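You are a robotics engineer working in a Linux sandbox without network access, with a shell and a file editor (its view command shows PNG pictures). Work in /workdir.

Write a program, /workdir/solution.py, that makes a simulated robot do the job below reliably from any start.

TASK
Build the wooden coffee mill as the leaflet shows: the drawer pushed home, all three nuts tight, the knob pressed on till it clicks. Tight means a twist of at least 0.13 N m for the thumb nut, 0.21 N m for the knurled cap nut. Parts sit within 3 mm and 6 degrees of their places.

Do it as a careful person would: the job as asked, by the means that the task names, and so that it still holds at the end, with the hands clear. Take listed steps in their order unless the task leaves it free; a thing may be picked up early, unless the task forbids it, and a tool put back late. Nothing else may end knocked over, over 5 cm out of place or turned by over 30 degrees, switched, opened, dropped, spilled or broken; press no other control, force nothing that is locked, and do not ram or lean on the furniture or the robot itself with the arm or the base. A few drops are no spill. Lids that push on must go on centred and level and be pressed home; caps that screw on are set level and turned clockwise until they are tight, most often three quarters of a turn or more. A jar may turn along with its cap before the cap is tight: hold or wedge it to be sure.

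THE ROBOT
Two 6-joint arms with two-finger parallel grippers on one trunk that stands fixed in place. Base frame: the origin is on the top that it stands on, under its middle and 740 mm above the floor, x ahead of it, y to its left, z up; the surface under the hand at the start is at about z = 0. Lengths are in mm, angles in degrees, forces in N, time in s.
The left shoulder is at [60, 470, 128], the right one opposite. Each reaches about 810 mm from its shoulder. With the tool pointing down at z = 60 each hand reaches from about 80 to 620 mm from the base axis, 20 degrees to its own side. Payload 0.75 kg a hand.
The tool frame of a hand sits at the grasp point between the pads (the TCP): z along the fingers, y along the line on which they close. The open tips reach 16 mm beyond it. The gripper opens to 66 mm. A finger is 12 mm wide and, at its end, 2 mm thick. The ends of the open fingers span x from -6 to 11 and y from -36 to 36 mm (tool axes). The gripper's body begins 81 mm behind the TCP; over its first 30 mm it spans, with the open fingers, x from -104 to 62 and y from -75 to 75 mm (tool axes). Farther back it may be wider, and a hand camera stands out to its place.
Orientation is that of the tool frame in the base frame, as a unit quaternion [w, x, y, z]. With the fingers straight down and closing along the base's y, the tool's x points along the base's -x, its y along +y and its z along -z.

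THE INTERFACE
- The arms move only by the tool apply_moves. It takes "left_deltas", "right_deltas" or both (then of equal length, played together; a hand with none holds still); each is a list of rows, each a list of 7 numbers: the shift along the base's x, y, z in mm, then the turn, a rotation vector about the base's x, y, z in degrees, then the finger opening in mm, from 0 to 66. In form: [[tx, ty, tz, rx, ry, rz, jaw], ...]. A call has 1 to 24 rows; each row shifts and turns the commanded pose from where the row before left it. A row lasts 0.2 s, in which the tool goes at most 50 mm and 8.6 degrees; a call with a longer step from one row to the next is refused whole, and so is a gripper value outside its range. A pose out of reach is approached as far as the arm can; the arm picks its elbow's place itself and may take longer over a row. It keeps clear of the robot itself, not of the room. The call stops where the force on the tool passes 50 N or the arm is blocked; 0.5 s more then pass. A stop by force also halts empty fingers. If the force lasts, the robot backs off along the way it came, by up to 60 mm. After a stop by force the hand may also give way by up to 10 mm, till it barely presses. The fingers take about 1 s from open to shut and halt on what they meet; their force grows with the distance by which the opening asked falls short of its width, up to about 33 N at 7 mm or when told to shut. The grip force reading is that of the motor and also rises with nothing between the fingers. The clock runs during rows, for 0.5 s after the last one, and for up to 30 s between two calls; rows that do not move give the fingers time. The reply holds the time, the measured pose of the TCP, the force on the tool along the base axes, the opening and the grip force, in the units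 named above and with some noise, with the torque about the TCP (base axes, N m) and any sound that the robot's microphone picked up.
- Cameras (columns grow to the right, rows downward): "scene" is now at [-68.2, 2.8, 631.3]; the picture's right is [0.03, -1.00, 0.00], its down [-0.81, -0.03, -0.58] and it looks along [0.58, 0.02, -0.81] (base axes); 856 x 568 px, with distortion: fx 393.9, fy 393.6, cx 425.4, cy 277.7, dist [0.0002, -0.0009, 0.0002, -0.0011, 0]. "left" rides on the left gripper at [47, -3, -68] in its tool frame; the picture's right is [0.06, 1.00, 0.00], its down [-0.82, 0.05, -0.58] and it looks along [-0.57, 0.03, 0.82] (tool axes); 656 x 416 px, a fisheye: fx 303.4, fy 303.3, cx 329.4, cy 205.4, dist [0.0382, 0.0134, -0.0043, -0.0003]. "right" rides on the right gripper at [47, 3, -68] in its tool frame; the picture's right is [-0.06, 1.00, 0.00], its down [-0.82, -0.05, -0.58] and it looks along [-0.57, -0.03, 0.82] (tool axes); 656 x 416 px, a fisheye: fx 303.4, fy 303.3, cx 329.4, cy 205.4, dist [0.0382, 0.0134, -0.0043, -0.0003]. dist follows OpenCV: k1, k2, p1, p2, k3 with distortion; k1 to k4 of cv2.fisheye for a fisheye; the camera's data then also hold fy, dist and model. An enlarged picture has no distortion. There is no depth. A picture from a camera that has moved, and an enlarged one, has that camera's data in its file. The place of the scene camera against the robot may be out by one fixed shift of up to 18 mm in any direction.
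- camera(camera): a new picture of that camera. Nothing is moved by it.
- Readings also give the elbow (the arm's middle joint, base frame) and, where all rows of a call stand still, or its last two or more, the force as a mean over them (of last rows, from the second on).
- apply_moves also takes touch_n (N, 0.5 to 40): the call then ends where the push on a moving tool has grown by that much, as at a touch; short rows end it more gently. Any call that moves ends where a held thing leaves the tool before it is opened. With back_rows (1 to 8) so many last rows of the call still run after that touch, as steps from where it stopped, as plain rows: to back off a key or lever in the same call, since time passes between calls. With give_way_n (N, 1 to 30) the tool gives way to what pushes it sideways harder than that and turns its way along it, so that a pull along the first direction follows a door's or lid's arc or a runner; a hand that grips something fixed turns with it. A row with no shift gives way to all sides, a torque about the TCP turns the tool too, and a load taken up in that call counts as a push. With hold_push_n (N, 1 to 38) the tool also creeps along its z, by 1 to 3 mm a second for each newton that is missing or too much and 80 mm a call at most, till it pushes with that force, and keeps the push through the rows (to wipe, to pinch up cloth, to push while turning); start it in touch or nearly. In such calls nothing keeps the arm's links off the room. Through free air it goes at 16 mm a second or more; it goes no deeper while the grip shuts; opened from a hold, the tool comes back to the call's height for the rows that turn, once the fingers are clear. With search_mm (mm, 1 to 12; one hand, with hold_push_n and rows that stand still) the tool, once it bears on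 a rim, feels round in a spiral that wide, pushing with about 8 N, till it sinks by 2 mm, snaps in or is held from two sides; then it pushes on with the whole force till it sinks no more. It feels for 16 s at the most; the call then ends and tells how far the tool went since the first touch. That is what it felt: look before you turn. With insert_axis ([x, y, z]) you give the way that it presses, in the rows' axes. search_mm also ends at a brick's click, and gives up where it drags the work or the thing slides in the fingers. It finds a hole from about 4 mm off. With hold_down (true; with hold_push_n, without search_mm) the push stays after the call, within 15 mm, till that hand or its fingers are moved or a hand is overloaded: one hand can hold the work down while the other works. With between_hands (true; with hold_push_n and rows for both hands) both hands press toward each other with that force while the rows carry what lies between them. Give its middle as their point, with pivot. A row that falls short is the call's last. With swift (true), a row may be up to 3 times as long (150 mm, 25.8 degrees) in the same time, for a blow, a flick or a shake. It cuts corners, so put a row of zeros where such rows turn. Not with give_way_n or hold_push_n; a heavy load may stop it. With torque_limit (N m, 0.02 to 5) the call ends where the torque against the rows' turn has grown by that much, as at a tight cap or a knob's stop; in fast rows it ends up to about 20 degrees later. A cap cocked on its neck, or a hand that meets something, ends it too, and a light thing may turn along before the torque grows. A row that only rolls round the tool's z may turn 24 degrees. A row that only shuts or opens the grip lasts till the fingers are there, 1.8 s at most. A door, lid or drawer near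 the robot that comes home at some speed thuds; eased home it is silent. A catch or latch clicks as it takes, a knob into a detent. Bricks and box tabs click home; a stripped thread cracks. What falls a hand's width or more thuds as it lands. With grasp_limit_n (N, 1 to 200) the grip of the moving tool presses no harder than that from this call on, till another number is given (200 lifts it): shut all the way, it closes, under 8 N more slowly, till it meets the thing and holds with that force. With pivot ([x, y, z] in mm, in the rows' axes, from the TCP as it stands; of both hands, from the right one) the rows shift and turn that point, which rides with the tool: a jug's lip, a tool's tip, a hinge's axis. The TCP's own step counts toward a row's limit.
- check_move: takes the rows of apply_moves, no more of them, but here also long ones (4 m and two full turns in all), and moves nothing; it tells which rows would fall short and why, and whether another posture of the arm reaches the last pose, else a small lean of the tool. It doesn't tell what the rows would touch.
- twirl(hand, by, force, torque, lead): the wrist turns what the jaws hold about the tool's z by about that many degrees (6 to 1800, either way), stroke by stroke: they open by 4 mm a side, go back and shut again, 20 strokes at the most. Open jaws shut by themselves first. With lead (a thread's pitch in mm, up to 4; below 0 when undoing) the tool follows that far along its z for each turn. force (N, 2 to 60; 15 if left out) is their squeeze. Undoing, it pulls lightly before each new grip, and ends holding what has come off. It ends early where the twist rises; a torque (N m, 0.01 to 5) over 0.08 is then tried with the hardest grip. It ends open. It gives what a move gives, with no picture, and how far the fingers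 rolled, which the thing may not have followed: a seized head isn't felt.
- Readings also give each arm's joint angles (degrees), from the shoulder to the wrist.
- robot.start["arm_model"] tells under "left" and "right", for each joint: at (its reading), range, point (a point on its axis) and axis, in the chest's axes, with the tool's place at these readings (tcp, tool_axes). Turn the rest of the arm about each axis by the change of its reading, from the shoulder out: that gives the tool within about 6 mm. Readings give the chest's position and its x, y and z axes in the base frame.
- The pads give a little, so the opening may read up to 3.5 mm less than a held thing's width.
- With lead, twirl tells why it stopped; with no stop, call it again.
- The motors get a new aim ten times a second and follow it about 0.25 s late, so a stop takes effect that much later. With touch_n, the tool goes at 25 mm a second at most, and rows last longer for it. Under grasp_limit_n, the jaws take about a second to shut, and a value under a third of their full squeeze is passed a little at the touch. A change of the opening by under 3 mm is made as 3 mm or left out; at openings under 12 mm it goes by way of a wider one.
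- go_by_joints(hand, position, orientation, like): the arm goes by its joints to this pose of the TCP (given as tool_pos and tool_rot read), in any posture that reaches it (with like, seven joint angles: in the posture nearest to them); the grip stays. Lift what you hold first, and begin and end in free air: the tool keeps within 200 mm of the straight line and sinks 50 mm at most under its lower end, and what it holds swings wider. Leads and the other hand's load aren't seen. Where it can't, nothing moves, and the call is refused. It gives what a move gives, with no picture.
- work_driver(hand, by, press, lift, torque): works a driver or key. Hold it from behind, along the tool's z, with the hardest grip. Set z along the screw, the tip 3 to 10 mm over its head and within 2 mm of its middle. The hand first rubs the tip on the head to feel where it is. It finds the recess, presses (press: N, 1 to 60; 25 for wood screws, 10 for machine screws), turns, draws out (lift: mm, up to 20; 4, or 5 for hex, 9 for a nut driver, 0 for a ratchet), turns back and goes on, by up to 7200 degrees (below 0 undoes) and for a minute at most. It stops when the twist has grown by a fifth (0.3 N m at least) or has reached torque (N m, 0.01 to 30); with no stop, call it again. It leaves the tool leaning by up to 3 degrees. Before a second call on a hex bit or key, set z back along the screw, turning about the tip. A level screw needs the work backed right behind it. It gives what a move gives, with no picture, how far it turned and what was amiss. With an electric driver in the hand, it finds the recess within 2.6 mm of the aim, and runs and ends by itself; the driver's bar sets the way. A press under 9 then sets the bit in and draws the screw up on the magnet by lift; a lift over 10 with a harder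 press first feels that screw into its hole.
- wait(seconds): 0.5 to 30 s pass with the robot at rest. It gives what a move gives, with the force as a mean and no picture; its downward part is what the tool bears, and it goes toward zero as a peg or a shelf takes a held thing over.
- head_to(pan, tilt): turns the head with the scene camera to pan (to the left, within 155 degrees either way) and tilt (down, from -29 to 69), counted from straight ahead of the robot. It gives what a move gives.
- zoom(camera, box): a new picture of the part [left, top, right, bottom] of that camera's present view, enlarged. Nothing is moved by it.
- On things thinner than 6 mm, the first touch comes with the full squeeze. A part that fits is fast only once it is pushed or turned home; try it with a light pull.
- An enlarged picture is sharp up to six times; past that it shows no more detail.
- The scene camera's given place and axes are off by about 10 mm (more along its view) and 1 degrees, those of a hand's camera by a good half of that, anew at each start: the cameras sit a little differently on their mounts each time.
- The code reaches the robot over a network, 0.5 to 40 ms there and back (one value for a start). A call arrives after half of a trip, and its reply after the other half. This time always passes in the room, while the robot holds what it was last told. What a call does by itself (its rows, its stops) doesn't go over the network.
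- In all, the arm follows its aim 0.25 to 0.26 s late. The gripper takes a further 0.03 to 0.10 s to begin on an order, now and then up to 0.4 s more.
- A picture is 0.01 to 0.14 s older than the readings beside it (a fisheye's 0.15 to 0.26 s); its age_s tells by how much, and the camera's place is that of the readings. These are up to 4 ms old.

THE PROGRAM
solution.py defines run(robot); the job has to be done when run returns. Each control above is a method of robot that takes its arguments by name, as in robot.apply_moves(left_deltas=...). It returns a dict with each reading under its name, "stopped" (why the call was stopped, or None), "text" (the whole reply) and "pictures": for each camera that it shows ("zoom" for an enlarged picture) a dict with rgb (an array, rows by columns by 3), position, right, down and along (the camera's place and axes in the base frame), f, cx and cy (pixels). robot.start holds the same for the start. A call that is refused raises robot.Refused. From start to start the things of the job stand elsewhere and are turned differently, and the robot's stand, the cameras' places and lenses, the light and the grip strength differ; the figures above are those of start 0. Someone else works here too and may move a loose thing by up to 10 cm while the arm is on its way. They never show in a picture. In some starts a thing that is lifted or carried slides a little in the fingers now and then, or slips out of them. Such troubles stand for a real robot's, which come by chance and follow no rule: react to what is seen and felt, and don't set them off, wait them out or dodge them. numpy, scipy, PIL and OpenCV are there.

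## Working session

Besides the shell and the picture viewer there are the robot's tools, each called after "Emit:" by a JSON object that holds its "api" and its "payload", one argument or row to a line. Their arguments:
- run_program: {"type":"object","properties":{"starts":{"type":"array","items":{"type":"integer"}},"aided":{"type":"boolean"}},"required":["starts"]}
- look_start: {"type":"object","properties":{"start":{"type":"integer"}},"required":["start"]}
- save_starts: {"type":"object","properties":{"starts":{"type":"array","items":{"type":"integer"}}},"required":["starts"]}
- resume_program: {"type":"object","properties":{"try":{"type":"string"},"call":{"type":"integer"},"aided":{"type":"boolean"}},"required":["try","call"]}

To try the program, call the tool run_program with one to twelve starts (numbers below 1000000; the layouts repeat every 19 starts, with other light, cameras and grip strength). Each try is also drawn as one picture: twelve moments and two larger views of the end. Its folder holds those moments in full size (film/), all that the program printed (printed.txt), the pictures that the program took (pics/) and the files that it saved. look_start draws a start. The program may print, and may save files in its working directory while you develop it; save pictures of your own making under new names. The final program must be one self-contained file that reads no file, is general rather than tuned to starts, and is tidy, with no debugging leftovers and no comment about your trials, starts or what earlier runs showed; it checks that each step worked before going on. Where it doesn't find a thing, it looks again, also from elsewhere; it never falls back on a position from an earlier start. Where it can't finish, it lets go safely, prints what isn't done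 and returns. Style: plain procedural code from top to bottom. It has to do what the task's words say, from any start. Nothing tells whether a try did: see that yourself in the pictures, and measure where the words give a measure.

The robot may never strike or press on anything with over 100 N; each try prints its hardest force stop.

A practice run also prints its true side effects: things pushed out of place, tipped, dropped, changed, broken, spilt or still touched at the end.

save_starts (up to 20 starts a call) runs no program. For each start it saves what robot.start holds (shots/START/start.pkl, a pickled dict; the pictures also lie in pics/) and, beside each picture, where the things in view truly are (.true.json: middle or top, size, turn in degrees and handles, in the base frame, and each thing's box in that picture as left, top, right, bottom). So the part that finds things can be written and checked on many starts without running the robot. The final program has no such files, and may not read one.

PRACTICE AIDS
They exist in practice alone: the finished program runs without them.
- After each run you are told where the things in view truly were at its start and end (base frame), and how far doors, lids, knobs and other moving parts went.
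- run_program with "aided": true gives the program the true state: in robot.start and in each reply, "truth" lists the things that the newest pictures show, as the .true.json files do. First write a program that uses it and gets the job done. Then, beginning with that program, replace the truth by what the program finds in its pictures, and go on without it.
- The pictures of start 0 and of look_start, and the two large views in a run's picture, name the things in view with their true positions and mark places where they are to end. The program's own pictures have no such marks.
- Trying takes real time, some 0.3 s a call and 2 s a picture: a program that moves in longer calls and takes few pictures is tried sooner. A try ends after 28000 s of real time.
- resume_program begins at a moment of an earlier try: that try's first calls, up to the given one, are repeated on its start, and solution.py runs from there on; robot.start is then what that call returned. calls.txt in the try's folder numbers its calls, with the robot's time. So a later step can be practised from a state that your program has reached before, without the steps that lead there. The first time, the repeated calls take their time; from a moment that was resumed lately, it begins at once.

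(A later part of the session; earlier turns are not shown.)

Emit:
{"api": "run_program", "payload": {
  "starts": [2],
  "aided": true
}}

```text
start 2: the program ran to its end; ended at 294 s after 144 calls; force stops 0; side effects: none; picture: runs/008_start2/film.png
truly, at the start (base frame, mm): mill case middle [353.0, 4.0, 73.0], turned -104.0 degrees; burr shaft middle [165.0, 131.0, 50.0], turned -166.0 degrees; ring burr middle [410.0, 223.0, 4.0], turned 71.0 degrees; mill hopper middle [357.0, 414.0, 20.0], turned 90.0 degrees; bearing bridge middle [154.0, -39.0, 0.0], turned 97.0 degrees; nylon collar middle [210.0, 58.0, 1.0], turned -100.0 degrees; notched wheel middle [513.0, 77.0, -1.0], turned -146.0 degrees; mill crank middle [339.0, -300.0, 7.0], turned 158.0 degrees; mill drawer middle [103.0, -203.0, 15.0], turned -112.0 degrees; thumb nut middle [534.0, 230.0, 1.0], turned 40.0 degrees; thumb nut middle [348.0, 243.0, 1.0], turned -163.0 degrees; knurled cap nut middle [534.0, -91.0, 4.0], turned -149.0 degrees; crank knob middle [231.0, -362.0, 9.0], turned -105.0 degrees; shaft block middle [431.0, 149.0, 3.0], turned -88.0 degrees; leaflet middle [671.0, 9.0, 127.0], turned -89.0 degrees
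truly, at the end (base frame, mm): mill case middle [353.0, 4.0, 73.0], turned -104.0 degrees; burr shaft middle [165.0, 131.0, 50.0], turned -166.0 degrees; ring burr middle [410.0, 223.0, 4.0], turned 71.0 degrees; mill hopper middle [357.0, 414.0, 20.0], turned 90.0 degrees; bearing bridge middle [154.0, -39.0, 0.0], turned 97.0 degrees; nylon collar middle [210.0, 58.0, 1.0], turned -100.0 degrees; notched wheel middle [513.0, 77.0, -1.0], turned -146.0 degrees; mill crank middle [339.0, -300.0, 7.0], turned 158.0 degrees; mill drawer middle [103.0, -203.0, 15.0], turned -112.0 degrees; thumb nut middle [534.0, 230.0, 1.0], turned 40.0 degrees; thumb nut middle [348.0, 243.0, 1.0], turned -163.0 degrees; knurled cap nut middle [534.0, -91.0, 4.0], turned -149.0 degrees; crank knob middle [231.0, -362.0, 9.0], turned -105.0 degrees; shaft block middle [431.0, 149.0, 3.0], turned -88.0 degrees
force: [3.49, -0.49, -2.47] | right_mean force: [-11.75, -9.28, -0.66] | right joints allow a turn about the tool's z of: [170.0, -170.0]
[121] fit cap nut share 0.09 moved [ 0.56 -0.21 -0.96 -0.15 -0.    6.13] 0.3s
[122] TEXT left_mean force: [3.49, -0.43, -2.41] | right_mean force: [11.09, 5.52, -5.48] | right joints allow a turn about the tool's z of: [280.0, -70.0]
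[123] fit cap nut share 0.13 moved [-4.4  -6.66  3.94  0.05 -0.11 -7.52] 0.2s
[124] TEXT left_mean force: [3.42, -0.55, -2.41] | right_mean force: [0.36, 0.18, -3.94] | right joints allow a turn about the tool's z of: [230.0, -120.0]
[125] fit cap nut share 0.11 moved [ 0.46 -1.28  1.   -0.07 -0.07 12.76] 0.2s
[126] TEXT left_mean force: [3.19, -0.49, -2.18] | right_mean force: [-10.87, -13.44, -2.49] | right joints allow a turn about the tool's z of: [80.0, -260.0]
[127] fit cap nut share 0.12 moved [-3.06  0.69  2.35 -0.03  0.12 11.39] 0.3s
[128] TEXT left_mean force: [3.49, -0.51, -2.25] | right_mean force: [7.08, 2.1, -0.52] | right joints allow a turn about the tool's z of: [200.0, -140.0]
[129] fit knob share 0.41 moved [ -1.44   0.44  -0.26  46.37 172.17  24.52] 0.2s
[130] TEXT right joints allow a turn about the tool's z of: [20.0, -320.0]
[131] fit knob share 0.40 moved [-2.87  1.33  0.06  0.54 -0.15 -0.22] 0.2s
[132] TEXT left_mean force: [3.2, -0.24, -2.03] | right_mean force: [3.63, 6.42, 0.73] | right joints allow a turn about the tool's z of: [150.0, -190.0]
[133] fit knob share 0.46 moved [ -1.52   0.7   -0.12  47.   171.93  24.57] 0.2s
[134] TEXT left_mean force: [3.51, -0.55, -2.14] | right_mean force: [-7.03, 1.98, 0.26] | right joints allow a turn about the tool's z of: [320.0, -20.0]
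[135] fit knob share 0.41 moved [ -1.6    0.18   1.08  46.27 172.18  24.68] 0.2s
[136] TEXT right joints allow a turn about the tool's z of: [100.0, -240.0]
[137] TEXT left_mean force: [3.12, -0.39, -2.13] | right_mean force: [0.84, 1.89, -4.71] | right joints allow a turn about the tool's z of: [90.0, -250.0]
[139] TEXT left_mean force: [3.33, -0.48, -2.33] | right_mean force: [-4.27, -9.32, -6.23] | right joints allow a turn about the tool's z of: [110.0, -230.0]
[141] TEXT left_mean force: [3.61, -0.36, -2.06] | right_mean force: [-4.34, -9.68, -5.45] | right joints allow a turn about the tool's z of: [200.0, -140.0]
[143] TEXT left_mean force: [2.93, -0.62, -2.29] | right_mean force: [2.11, 9.55, 2.71] | right joints allow a turn about the tool's z of: [110.0, -230.0]
[144] real time 274
```

```bash
cd /workdir && ls && grep -v TEXT runs/008_start2/printed.txt | head -150
```

```text
an1.py
an2.py
an3.py
an4.py
build.sh
dev.py
dump.py
exp
g1.py
g2.py
g3.py
g4.py
g5.py
g6.py
g7.py
k1.py
kin.py
kin5.pkl
m.png
m2.png
m3.png
m4.png
mont.py
pics
runs
shots
solution.py
src
start0
[1] left mount [ 38.36  -2.6  -53.56]
[2] right mount [ 47.04   5.36 -70.66]
[6] fit case share 0.48 moved [ 5.91  5.69 -8.93  1.93 -1.31 -1.28] 0.3s
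[8] fit case share 0.45 moved [ 2.51  4.7  -3.29  0.64 -0.18  0.76] 0.3s
[10] fit case share 0.48 moved [ 2.47 -0.44  1.55 -0.03 -0.3   0.14] 0.3s
[12] fit case share 0.49 moved [-1.56  0.68  0.24  0.49 -0.08 -0.24] 0.3s
[15] fit case share 0.48 moved [-0.63  0.15 -1.11 -0.31 -0.17 -0.08] 0.3s
[17] fit case share 0.51 moved [ 0.7   0.13  0.02  0.11 -0.1   0.  ] 0.3s
[19] fit case share 0.49 moved [ 0.38 -0.43  0.16  0.29 -0.14  0.1 ] 0.2s
[19] left {'left': array([-0.  , -0.21, -0.22, -1.35, -0.24, -1.92, -0.  , -0.  ,  4.4 ]), 'right': array([ 0., -0., -0.,  0.,  0.,  0., -0.,  0., -0.])} [352.76   0.87   0.  ] -103.51939663083262
[22] fit case share 0.40 moved [16.18 -1.11 -6.68 -2.9  -4.17  3.32] 0.6s
[24] fit case share 0.43 moved [ 4.04 -2.98 -2.32 -0.69 -0.17 -0.96] 0.3s
[26] fit case share 0.41 moved [ 0.49 -0.33 -0.67 -0.19 -0.75 -0.24] 0.2s
[28] fit case share 0.42 moved [-0.24 -1.11 -1.03 -0.08 -0.45  0.16] 0.3s
[31] fit case share 0.44 moved [-0.7   0.52 -0.4   0.28  0.48  0.17] 0.3s
[33] fit case share 0.40 moved [-0.21 -0.43  0.92 -0.07  0.15 -0.18] 0.3s
[35] fit case share 0.42 moved [ 0.4  -0.06 -0.02 -0.24 -0.47 -0.06] 0.3s
[35] right {'left': array([-0.05, -0.22, -0.2 , -1.35, -0.25, -1.9 , -0.07,  3.73,  4.45]), 'right': array([-1.34, -0.46,  0.37,  4.49,  0.07,  2.19,  0.07, -3.73,  5.08])} [352.19   4.42   0.  ] -103.59717406359006
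[35] left [-56.97  20.78  67.19  -0.33  77.42   1.21] [ 0.23 -0.14 -0.09  0.4  -0.1   0.05]
[35] left [-89.28  -3.67 115.19  52.98  48.83 -92.92] [-0.08  0.65 -0.08  0.04 -0.1  -0.03]
[35] left [-25.14  -4.36 115.36 -48.34  50.21  94.38] [ 0.75 -0.37  0.12  0.17 -0.12  0.18]
[35] left [-18.73  49.13  42.24 -45.22 100.07 115.68] [-1.17 -0.11  0.51  0.44 -0.12 -0.11]
[35] left [ -89.19   40.26   44.11   34.06   96.58 -104.96] [-0.53  0.5  -0.57 -0.21 -0.2  -0.07]
[35] left [-55.21 -17.54 121.03  -5.23  33.75   8.07] [ 0.34  0.07 -0.07  0.1  -0.08 -0.01]
[35] left [-30.01  16.5   75.77 -27.82  78.42  73.14] [ 0.07 -0.75  0.13  0.29 -0.14  0.08]
[35] right [57.62 24.58 64.81  0.33 76.04 -0.57] [ 0.07  0.01  0.3  -0.21  0.1   0.  ]
[35] right [ 87.98  -1.18 113.61 -55.63  44.34  90.52] [ 0.45 -0.01 -0.25  0.    0.3   0.01]
[35] right [ 30.87  -0.68 112.63  45.79  46.54 -92.88] [-0.01  0.31 -0.07 -0.2  -0.23 -0.15]
[35] right [  23.04   49.58   42.26   42.71   96.78 -114.61] [-0.64 -0.18 -0.21 -0.14 -0.31  0.09]
[35] right [ 88.5   40.1   45.7  -36.98  93.6  103.85] [ 0.18  0.09 -0.3   0.21  0.47  0.16]
[35] right [ 57.16 -11.48 118.25   2.88  29.9   -9.17] [ 0.03 -0.31  0.75 -0.05  0.13 -0.13]
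[35] right [ 34.16  19.12  73.58  24.28  75.83 -71.4 ] [-0.18  0.26  0.01 -0.24 -0.44 -0.05]
[38] fit shaft share 0.28 moved [ 0.59  3.25  2.54  0.08 -0.48  1.66] 0.3s
[40] fit shaft share 0.29 moved [-1.13  3.67  2.04 -0.04 -0.07  2.38] 0.2s
[43] fit shaft share 0.30 moved [ 0.49  2.84  0.7   0.05 -0.04  3.36] 0.2s
[45] fit shaft share 0.31 moved [ 0.33  2.77  0.88  0.05 -0.09  3.65] 0.2s
[47] fit ring share 0.47 moved [ 0.64 -0.03  2.63  0.16 -0.22  0.37] 0.2s
[49] fit ring share 0.39 moved [-0.87  0.83  2.11 -0.02  0.02  0.41] 0.2s
[52] fit ring share 0.54 moved [ 1.7   0.05  2.27  0.53 -0.39  0.41] 0.2s
[54] fit ring share 0.39 moved [ 0.25  0.6   2.74  0.15 -0.22  0.08] 0.2s
[56] fit hopper share 0.43 moved [ 0.99  2.39  4.7   0.37 -0.1   1.18] 0.2s
[58] fit hopper share 0.43 moved [-0.12 -0.26  2.91 -0.25 -0.29 -0.4 ] 0.2s
[61] fit hopper share 0.40 moved [ 1.97  2.63  2.64  0.05  0.01 -0.46] 0.2s
[63] fit hopper share 0.40 moved [ 3.73  2.31  3.08  0.24 -0.14 -1.79] 0.2s
[66] fit bridge share 0.44 moved [-1.26  1.64  1.32  0.28 -0.35 -0.17] 0.2s
[68] fit bridge share 0.53 moved [-0.6   0.29  1.19 -0.15 -0.09 -0.45] 0.2s
[70] fit bridge share 0.55 moved [-1.51  0.45  1.48 -0.26  0.16 -0.59] 0.2s
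[72] fit bridge share 0.53 moved [-0.94  0.9   2.04 -0.19 -0.1  -0.13] 0.2s
[75] fit collar share 0.59 moved [-2.04  2.38  6.17  0.24 -0.38 -0.95] 0.2s
[77] fit collar share 0.56 moved [-3.29 -0.78  7.34  0.13 -0.35 -0.42] 0.2s
[79] fit collar share 0.60 moved [-3.02  1.44  7.66  0.24 -0.27 -0.5 ] 0.2s
[81] fit collar share 0.62 moved [-0.4   4.31  8.28  0.34 -0.24 -0.62] 0.2s
[83] fit wheel share 0.23 moved [-1.39  1.98  5.57  0.08  0.12 -4.32] 0.2s
[85] fit wheel share 0.26 moved [-2.23  3.26  5.19  0.1  -0.05 -4.09] 0.2s
[87] fit wheel share 0.22 moved [-1.5  -1.11  6.78 -0.18  0.01 -3.92] 0.2s
[89] fit wheel share 0.25 moved [-0.66  3.58  5.35  0.2  -0.01 -4.1 ] 0.2s
[92] fit crank share 0.41 moved [-0.75  0.13  0.82 -0.05  0.32 -0.13] 0.2s
[94] fit crank share 0.40 moved [-3.02  0.29  0.23  0.27  0.56 -0.21] 0.2s
[97] fit crank share 0.59 moved [-0.79 -0.13 -0.09 -0.3  -0.08  0.  ] 0.2s
[99] fit crank share 0.51 moved [-0.91  0.21  1.19 -0.23 -0.34 -0.17] 0.2s
[101] fit drawer share 0.21 moved [-2.99  1.92 -2.34 -0.71  0.82  0.41] 0.2s
[103] fit drawer share 0.28 moved [-3.98 -0.45 -0.8   0.07  0.25 -1.37] 0.2s
[106] fit drawer share 0.16 moved [-2.71  1.76 -1.45  0.16 -0.09 -1.69] 0.2s
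[108] fit drawer share 0.22 moved [-6.93  1.44 -3.55  0.55 -0.02 -0.05] 0.2s
[112] fit thumb nut share 0.09 moved [-0.38 -1.8   2.7   0.03  0.03  1.57] 0.2s
[114] fit thumb nut share 0.46 moved [ 2.68 12.45  8.97  0.06  0.06 12.3 ] 0.2s
[116] fit thumb nut share 0.13 moved [-1.19 -0.12  3.97 -0.05 -0.16 -5.12] 0.2s
[118] fit thumb nut share 0.44 moved [-7.04  7.79 10.99 -0.19 -0.39 11.84] 0.2s
[121] fit cap nut share 0.09 moved [ 0.56 -0.21 -0.96 -0.15 -0.    6.13] 0.3s
[123] fit cap nut share 0.13 moved [-4.4  -6.66  3.94  0.05 -0.11 -7.52] 0.2s
[125] fit cap nut share 0.11 moved [ 0.46 -1.28  1.   -0.07 -0.07 12.76] 0.2s
[127] fit cap nut share 0.12 moved [-3.06  0.69  2.35 -0.03  0.12 11.39] 0.3s
[129] fit knob share 0.41 moved [ -1.44   0.44  -0.26  46.37 172.17  24.52] 0.2s
[131] fit knob share 0.40 moved [-2.87  1.33  0.06  0.54 -0.15 -0.22] 0.2s
[133] fit knob share 0.46 moved [ -1.52   0.7   -0.12  47.   171.93  24.57] 0.2s
[135] fit knob share 0.41 moved [ -1.6    0.18   1.08  46.27 172.18  24.68] 0.2s
[144] real time 274
```

```bash
cd /workdir && wc -l src/*.py exp/*.py && cat src/a_head.py src/b_shapes.py src/c_parts.py
```

```text
   76 src/a_head.py
  183 src/b_shapes.py
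   98 src/c_parts.py
  145 src/d_fit.py
  106 src/e_arm.py
  145 src/f_move.py
  135 src/g_look.py
   80 exp/base.py
   45 exp/debug.py
   33 exp/e2.py
   30 exp/e3.py
   42 exp/e4.py
   17 exp/e5.py
   23 exp/e6.py
   18 exp/e7.py
 1176 total
import cv2
import numpy as np
from scipy import ndimage, optimize
from scipy.spatial.transform import Rotation

X, Y, Z = np.eye(3)


# ---------------------------------------------------------------- poses (4 x 4 matrices; mm and degrees)

def unit(v):
    v = np.asarray(v, float)
    return v / (np.linalg.norm(v, axis=-1, keepdims=True) + 1e-12)


def pose(place=(0, 0, 0), turn=(0, 0, 0)):
    T = np.eye(4)
    T[:3, :3] = Rotation.from_rotvec(np.array(turn, float), degrees=True).as_matrix()
    T[:3, 3] = place
    return T


def flat(x, y, z, yaw=0.0):
    return pose((x, y, z), (0, 0, yaw))


def inv(T):
    return np.linalg.inv(T)


def carry(T, points):
    points = np.asarray(points, float)
    return points @ T[..., :3, :3].swapaxes(-1, -2) + (T[..., None, :3, 3] if T.ndim > 2 else T[:3, 3])


def nudge(T, step):
    """T shifted by step[:3] and turned about its own origin by the rotation vector step[3:]."""
    out = pose(turn=step[3:]) @ T
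    out[:3, 3] = T[:3, 3] + step[:3]
    return out


def gap(A, B):
    """The step that nudges A onto B."""
    turn = Rotation.from_matrix(B[:3, :3] @ A[:3, :3].T).as_rotvec(degrees=True)
    return np.r_[B[:3, 3] - A[:3, 3], turn]


def lifted(T, height):
    return pose((0, 0, height)) @ T


def yaw_of(T):
    return np.degrees(np.arctan2(T[1, 0] - T[0, 1], T[0, 0] + T[1, 1]))


def tilt_of(T):
    return np.degrees(np.arccos(np.clip(T[2, 2], -1, 1)))


def wrap(angle, period=360.0):
    return (angle + period / 2) % period - period / 2


def heading(angle):
    a = np.radians(angle)
    return np.stack([np.cos(a), np.sin(a), 0 * a], -1)


def bearing(v):
    return np.degrees(np.arctan2(v[1], v[0]))


def size(v):
    return float(np.linalg.norm(v))


# ---------------------------------------------------------------- solids, their edges, and what hides them
# An edge point is a row of 13 numbers: place, tangent, the normals of the two faces that meet, fillet radius.

SMOOTH = 0.6  # an edge with this fillet or more shows only as an outline


def section(outline, holes=()):
    """A flat shape as a grid of distances from its outline, below zero inside."""
    low = outline.min(0) - 1
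    cell = max(0.15, np.ptp(outline, axis=0).max() / 500)
    mask = np.zeros(np.ceil((outline.max(0) + 1 - low) / cell).astype(int)[::-1] + 1, np.uint8)
    for shape, value in [(outline, 1)] + [(hole, 0) for hole in holes]:
        cv2.fillPoly(mask, [np.round((shape - low) / cell * 16).astype(np.int32)], value, shift=4)
    outside, inside = (cv2.distanceTransform(m, cv2.DIST_L2, 5) for m in (1 - mask, mask))
    return (outside - inside + 1) * cell, low, cell


def solid(edges, at, spacing, **shape):
    edges = np.vstack(edges)
    dots = edges[::max(1, round(3 / spacing)), :3]
    return dict(edges=edges, at=at, spacing=spacing, dots=dots, **shape)


def straight_edge(a, b, face1, face2, fillet, spacing):
    n = int(size(b - a) / spacing + 0.63)
    points = a + (np.arange(n)[:, None] + 0.5) / max(n, 1) * (b - a)
    return np.hstack([points, np.tile(np.r_[unit(b - a), face1, face2, fillet], (n, 1))])


def side_normals(shape):
    """The outward normal of each side of a counter-clockwise shape."""
    sides = unit(np.roll(shape, -1, 0) - shape)
    return np.c_[sides[:, 1], -sides[:, 0]]


def polygon(radii, count, start=0.0, at=(0, 0)):
    """Corners round a point; the radii repeat count times."""
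    radii = np.tile(radii, count)
    return heading(start + np.arange(len(radii)) * 360 / len(radii))[:, :2] * radii[:, None] + at


def lathe(corners, at=np.eye(4), spacing=1.0):
    """A turned solid from its corners (radius, height and, if any, fillet), counter-clockwise."""
    corners = np.array([(*corner, 0)[:3] for corner in corners], float)
    profile, normals, edges = corners[:, :2], side_normals(corners[:, :2]), []
    for i, (r, z, fillet) in enumerate(corners):
        if r > 0:
            n = max(10, int(2 * np.pi * r / spacing + 0.63))
            out = heading(np.arange(n) * 360 / n)
            faces = [out * nr + Z * nz for nr, nz in (normals[i - 1], normals[i])]
            edges.append(np.hstack([out * r + Z * z, np.cross(Z, out), *faces, np.full((n, 1), fillet)]))
    radius = profile[:, 0].max()
    return solid(edges, at, spacing, profile=profile, bevel=0.0,
                 section=section(np.where(profile[:, :1] > 0, profile, profile - [1, 0])),
                 low=np.array([-radius, -radius, profile[:, 1].min()]),
                 high=np.array([radius, radius, profile[:, 1].max()]))


def prism(outline, z0, z1, at=np.eye(4), holes=(), fillet=0.0, bevel=0.0, spacing=1.0):
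    """An upright solid on a counter-clockwise outline; a bevel cuts its upper and lower edges."""
    outline, holes, edges = np.array(outline, float), [np.array(hole, float)[::-1] for hole in holes], []
    for shape in [outline] + holes:
        normals = np.pad(side_normals(shape), ((0, 0), (0, 1)))
        before = np.roll(normals, 1, 0)
        bend = (normals * before).sum(1, keepdims=True)
        full = np.pad(shape, ((0, 0), (0, 1)))
        cut = full - bevel * (normals + before) / (1 + bend)
        for i, normal in enumerate(normals):
            j = (i + 1) % len(shape)
            for z, up in ((z0, -Z), (z1, Z)):
                slope = unit(normal + up) if bevel else normal
                edges.append(straight_edge(cut[i] + z * Z, cut[j] + z * Z, slope, up, fillet, spacing))
                if bevel:
                    level = z * Z - bevel * up
                    edges.append(straight_edge(full[i] + level, full[j] + level, normal, slope, 0, spacing))
            edges.append(straight_edge(full[i] + (z0 + bevel) * Z, full[i] + (z1 - bevel) * Z, before[i], normal,
                                       fillet if bend[i] < 0.3 else SMOOTH, spacing))
    return solid(edges, at, spacing, section=section(outline, holes), bevel=bevel,
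                 low=np.r_[outline.min(0), z0], high=np.r_[outline.max(0), z1])


def rectangle(x0, x1, y0, y1):
    return [(x0, y0), (x1, y0), (x1, y1), (x0, y1)]


def box(x0, x1, y0, y1, z0, z1, **options):
    return prism(rectangle(x0, x1, y0, y1), z0, z1, **options)


def placed(solids, T):
    return [dict(body, at=T @ body['at']) for body in solids]


def distance(body, points):
    """How far points, given in a solid's own frame, are from it; below zero inside."""
    field, low, cell = body['section']
    turned = 'profile' in body
    plane = np.stack([np.hypot(points[..., 0], points[..., 1]), points[..., 2]], -1) if turned else points[..., :2]
    grid = (plane - low) / cell
    near = np.clip(np.round(grid), 0, np.array(field.shape[::-1]) - 1)
    flat_way = field[near[..., 1].astype(int), near[..., 0].astype(int)]
    flat_way = np.where(flat_way > 0, np.hypot(flat_way, np.linalg.norm(grid - near, axis=-1) * cell), flat_way)
    if turned:
        return flat_way
    up = np.maximum(body['low'][2] - points[..., 2], points[..., 2] - body['high'][2])
    return np.where((flat_way > 0) & (up > 0), np.hypot(flat_way, up), np.maximum(flat_way, up))


def clearance(solids, poses, others, enough=25.0):
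    """For each pose of the solids, how far they stay from the others, up to what is enough."""
    room = np.full(len(poses), enough)
    middles = np.array([carry(other['at'], (other['low'] + other['high']) / 2) for other in others])
    radii = np.array([size(other['high'] - other['low']) / 2 for other in others])
    for body in solids:
        at, radius = poses @ body['at'], size(body['high'] - body['low']) / 2
        middle = carry(at, [(body['low'] + body['high']) / 2])
        close = np.linalg.norm(middle - middles, axis=-1) < radius + radii + enough
        for k in np.flatnonzero(close.any(0)):
            other, which = others[k], np.flatnonzero(close[:, k] & (room > -3))
            which = which[distance(other, carry(inv(other['at']), middle[which, 0])) < radius + room[which]]
            if len(which):
                between = inv(other['at']) @ at[which]
                room[which] = np.minimum.reduce([room[which], distance(other, carry(between, body['dots'])).min(1),
                                                 distance(body, carry(inv(between), other['dots'])).min(1)])
    return room


def all_dots(solids):
    return np.vstack([carry(body['at'], body['dots']) for body in solids])


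def flanks(body, eye):
    """The lines along which a turned solid curves out of sight."""
    lines = []
    profile = body['profile']
    for (r0, z0), (r1, z1) in zip(profile, np.roll(profile, -1, 0)):
        if z1 - z0 > 0.01 and r0 + r1 > 0:
            c = (r0 + (r1 - r0) / (z1 - z0) * (eye[2] - z0)) / (size(eye[:2]) + 1e-9)
            if abs(c) < 0.99:
                for side in (-1, 1):
                    out = heading(bearing(eye) + side * np.degrees(np.arccos(c)))
                    lines.append(straight_edge(out * r0 + Z * z0, out * r1 + Z * z1, unit(eye), -unit(eye), 0,
                                               body['spacing']))
    return lines


def edge_points(solids, eye):
    """For each edge point: its corner, where it shows on its fillet, its tangent, and whether it can show."""
    out = []
    for body in solids:
        at = body['at']
        own_eye = carry(inv(at), eye)
        rows = np.vstack([body['edges']] + (flanks(body, own_eye) if 'profile' in body and 'plain' not in body else []))
        corner, tangent, face1, face2, fillet = np.split(rows, [3, 6, 9, 12], 1)
        sight = own_eye - corner
        front1, front2 = (face1 * sight).sum(1) > 0, (face2 * sight).sum(1) > 0
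        graze = unit(np.cross(tangent, sight))
        graze *= np.sign((graze * (face1 + face2)).sum(1, keepdims=True))
        inset = (face1 + face2) / np.maximum(1 + (face1 * face2).sum(1, keepdims=True), 0.1)
        shown = corner + fillet * (np.where((front1 != front2)[:, None], graze, unit(face1 + face2)) - inset)
        shows = (front1 != front2) | (front1 & (fillet[:, 0] < SMOOTH))
        out.append((carry(at, corner), carry(at, shown), tangent @ at[:3, :3].T, shows))
    return [np.concatenate(column) for column in zip(*out)]


def hidden(solids, points, eye):
    """Which of the points have a solid between them and the eye."""
    out = np.zeros(len(points), bool)
    for body in solids:
        back = inv(body['at'])
        start = carry(back, points)
        way = carry(back, eye) - start
        way[np.abs(way) < 1e-9] = 1e-9
        a, b = (body['low'] + 0.15 - start) / way, (body['high'] - 0.15 - start) / way
        enter, leave = np.maximum(np.minimum(a, b).max(1), 0), np.minimum(np.maximum(a, b).min(1), 1)
        rays = np.flatnonzero((leave > enter) & ~out)
        if len(rays):
            share = enter[rays, None] + (leave - enter)[rays, None] * np.linspace(0, 1, 28)
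            depth = distance(body, start[rays, None] + share[..., None] * way[rays, None])
            out[rays] = depth.min(1) < -0.12 - 0.3 * body['bevel']
    return out

# ---------------------------------------------------------------- the mill's parts, the other things, the hand
# A part's own frame lies on its axis, at its underside, as it sits in the mill. The case's front faces its -y.

def teeth(count, tip, outer, inner):
    return np.array([heading(360 / count * k + turn)[:2] * radius
                     for k in range(count) for turn, radius in ((-tip, outer), (tip, outer), (180 / count, inner))])


def plain(body, bore=0.0):
    """A solid whose edges don't show, but for those of a bore within this radius."""
    return dict(body, edges=body['edges'][np.hypot(*body['edges'][:, :2].T) < bore], plain=True)


POSTS = (-50, 50)
CRANK_ARM = 80.0
CASE_WALLS = [(-60, -56), (-30.7, -56), (-26, -52), (-26, 40), (26, 40), (26, -52), (30.7, -56), (60, -56), (60, 56),
              (-60, 56)]
SHAPES = {
    'case': [box(-68, 68, -64, 64, 0, 12, spacing=2, fillet=3.5), prism(CASE_WALLS, 12, 50, spacing=2),
             box(-60, 60, -56, 56, 50, 74, spacing=2), box(-63, 63, -59, 59, 74, 80, spacing=2, fillet=2.5),
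             box(-25, 25, -56.3, -56, 56, 68, spacing=2),
             lathe([(4.3, 80), (26.9, 80), (26.9, 96), (24.8, 96), (23.3, 94), (23.3, 88), (5.5, 88), (4.3, 86.8)],
                   spacing=1.5)]
    + [lathe([(0, 80), (5.9, 80), (5.9, 136, 1), (2.9, 136), (2.9, 154.5), (2, 156), (0, 156)], flat(x, 0, 0))
       for x in POSTS],
    'drawer': [prism(rectangle(-24.9, 24.9, 0, 92), 0, 37, holes=[rectangle(-21.5, 21.5, 3.4, 88.6)], spacing=1.5),
               plain(box(-24, 24, 1, 91, 0, 4, spacing=3)), box(-29, 29, -9, 0, 0, 40, fillet=1.5, spacing=1.5),
               lathe([(0, 9), (5.7, 9), (5.7, 17.8), (9.5, 20.6, 0.6), (9.5, 31, 1.5), (0, 31)],
                     pose((0, 0, 20.5), (90, 0, 0)))],
    'shaft': [lathe([(0, 0), (4, 0), (4, 7), (15, 7), (7.9, 25), (5.9, 25), (5.9, 78.5, 0.5), (0, 78.5)]),
              prism(polygon([4.65], 6, 30), 78.5, 99, fillet=0.3, spacing=0.7),
              lathe([(0, 99), (2.9, 99), (2.9, 109.5), (2, 111), (0, 111)], spacing=0.7)],
    'ring': [lathe([(17.5, 0), (22.8, 0), (22.8, 18.8), (17.8, 18.8), (12.6, 11.8), (12.6, 6)])]
    + [box(-4, 4, a, b, 1, 6.8, fillet=0.5) for a, b in ((22, 26.2), (-26.2, -22))],
    'hopper': [lathe([(27.2, 0), (30.5, 0), (30.5, 18.8), (38.2, 28.8), (38.2, 49, 0.8), (35.1, 49), (35.1, 30),
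                      (27.2, 20)], spacing=1.5)],
    'bridge': [lathe([(6.35, 0), (12.9, 0, 0.8), (12.9, 10, 0.8), (6.35, 10)])]
    + [lathe([(3.45, 0), (9.85, 0, 0.8), (9.85, 10, 0.8), (3.45, 10)], flat(x, 0, 0)) for x in POSTS]
    + [box(a, b, -6.8, 6.8, 0, 9, fillet=0.8) for a, b in ((-44, -9), (9, 44))],
    'thumb nut': [prism(teeth(12, 3.4, 10.5, 9.9), 0, 12.5, bevel=0.5, spacing=0.7),
                  plain(lathe([(3.05, 0), (5, 0), (5, 12.5), (3.05, 12.5)], spacing=0.5), 4)],
    'collar': [lathe([(6.13, 1), (7.1, 0), (9.5, 0), (10, 0.5), (10, 12), (9.5, 12.5), (7.1, 12.5), (6.13, 11.5)],
                     spacing=0.7)],
    'wheel': [prism(teeth(10, 4.4, 17.5, 14.6), 0, 9, holes=[polygon([5.7], 24)], bevel=0.6, spacing=0.7)],
    'crank': [lathe([(5.5, 0, 1), (10.9, 0, 0.6), (10.9, 13, 0.6), (5.5, 13, 1)]),
              plain(prism(polygon([7], 6, 30), 0, 13, holes=[polygon([4.9], 6, 30)], spacing=0.7), 5.2),
              box(9, 74, -5.5, 5.5, 0.4, 8.6, fillet=0.8),
              lathe([(0, 0.3), (9.8, 0.3, 0.6), (9.8, 8.8, 0.6), (3.5, 8.8), (3.5, 24), (2.5, 25), (0, 25)],
                    flat(CRANK_ARM, 0, 0), spacing=0.7)],
    'cap nut': [prism(teeth(12, 3.3, 11, 10.4), 0, 10, bevel=0.5, spacing=0.7),
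                lathe([(0, 10)] + [(10.3 * c, 10 + 8 * s, SMOOTH) for c, s, _ in heading(np.arange(0, 90, 18))]
                      + [(0, 18)], spacing=0.7)],
    'knob': [lathe([(3.8, 17), (3.8, 1), (4.8, 0), (11.8, 0), (12.4, 0.6), (12.4, 18), (14.8, 25.2, 3), (14.8, 32.1),
                    (8.9, 38.2), (0, 38.2), (0, 17)])],
    'block': [lathe([(4.3, 0), (27, 0, 0.6), (27, 16, 0.6), (4.3, 16)], spacing=1.5)],
    'leaflet': [box(-210, 210, 0, 297, -4, 0, at=pose(turn=(63, 0, 0)), spacing=4)],
}

# The straight edges of the finger on the tool's +y side, with its pad at y = 0.
FINGER_EDGES = np.array([
    [(7.65, -0.11, 16.25), (-2.23, -0.11, 15.8)], [(7.65, -0.11, 16.25), (15.09, 4.05, -23.44)],
    [(-2.23, -0.11, 15.8), (-24.7, 6.13, -45.3)], [(7.65, 1.62, 16.25), (15.17, 19.66, -23.44)],
    [(1.24, 1.62, -0.7), (4.9, 3.7, -20.55)], [(1.24, 1.62, -0.7), (-3.49, 3.7, -20.94)]])
TIP = np.array([2.7, 0, 16.0])


def finger_solids(side):
    """One finger as wedges that widen toward its root, with its pad at y = 0."""
    wedges = []
    for near, far, x0, x1 in ((0, 10, -6, 10), (10, 24, -11, 12.5), (24, 42, -18, 16), (42, 97, -36, 32)):
        back = [min(1.8 + 0.45 * v, 42) for v in (near, far)]
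        outline = [(0, 16 - far), (back[1], 16 - far), (back[0], 16 - near), (0, 16 - near)]
        outline = [(side * y, z) for y, z in outline][::side]
        wedges.append(prism(outline, x0, x1, at=pose(turn=120 * unit([1, 1, 1])), spacing=3 + far / 20))
    return wedges


def finger_screen(side):
    """A plate through one finger that hides from the hand's camera what that finger hides."""
    back, far = (a + (b - a) * 80 / (a[2] - b[2]) for a, b in FINGER_EDGES[[3, 2]] * [1, side, 1])
    corners = np.array([(8.3, 0.3 * side, 16.8), back + X, far - X, (-2.9, -0.5 * side, 16.6)])
    at = pose(corners[0])
    normal = unit(np.cross(back - corners[0], far - corners[0]))
    at[:3, :3] = np.array([unit(back - corners[0]), np.cross(normal, unit(back - corners[0])), normal]).T
    return prism(carry(inv(at), corners)[:, :2], -0.4, 0.4, at=at, spacing=10)


FINGERS = {side: finger_solids(side) for side in (-1, 1)}
SCREENS = {side: [finger_screen(side)] for side in (-1, 1)}
PALM = [box(-104, 62, -75, 75, -135, -81, spacing=12), lathe([(0, -245), (48, -245), (48, -135), (0, -135)], spacing=15)]


def pair(fingers, opening):
    return [body for side in (-1, 1) for body in placed(fingers[side], pose((0, side * opening / 2, 0)))]


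def hand_solids(opening):
    return pair(FINGERS, opening) + PALM
```

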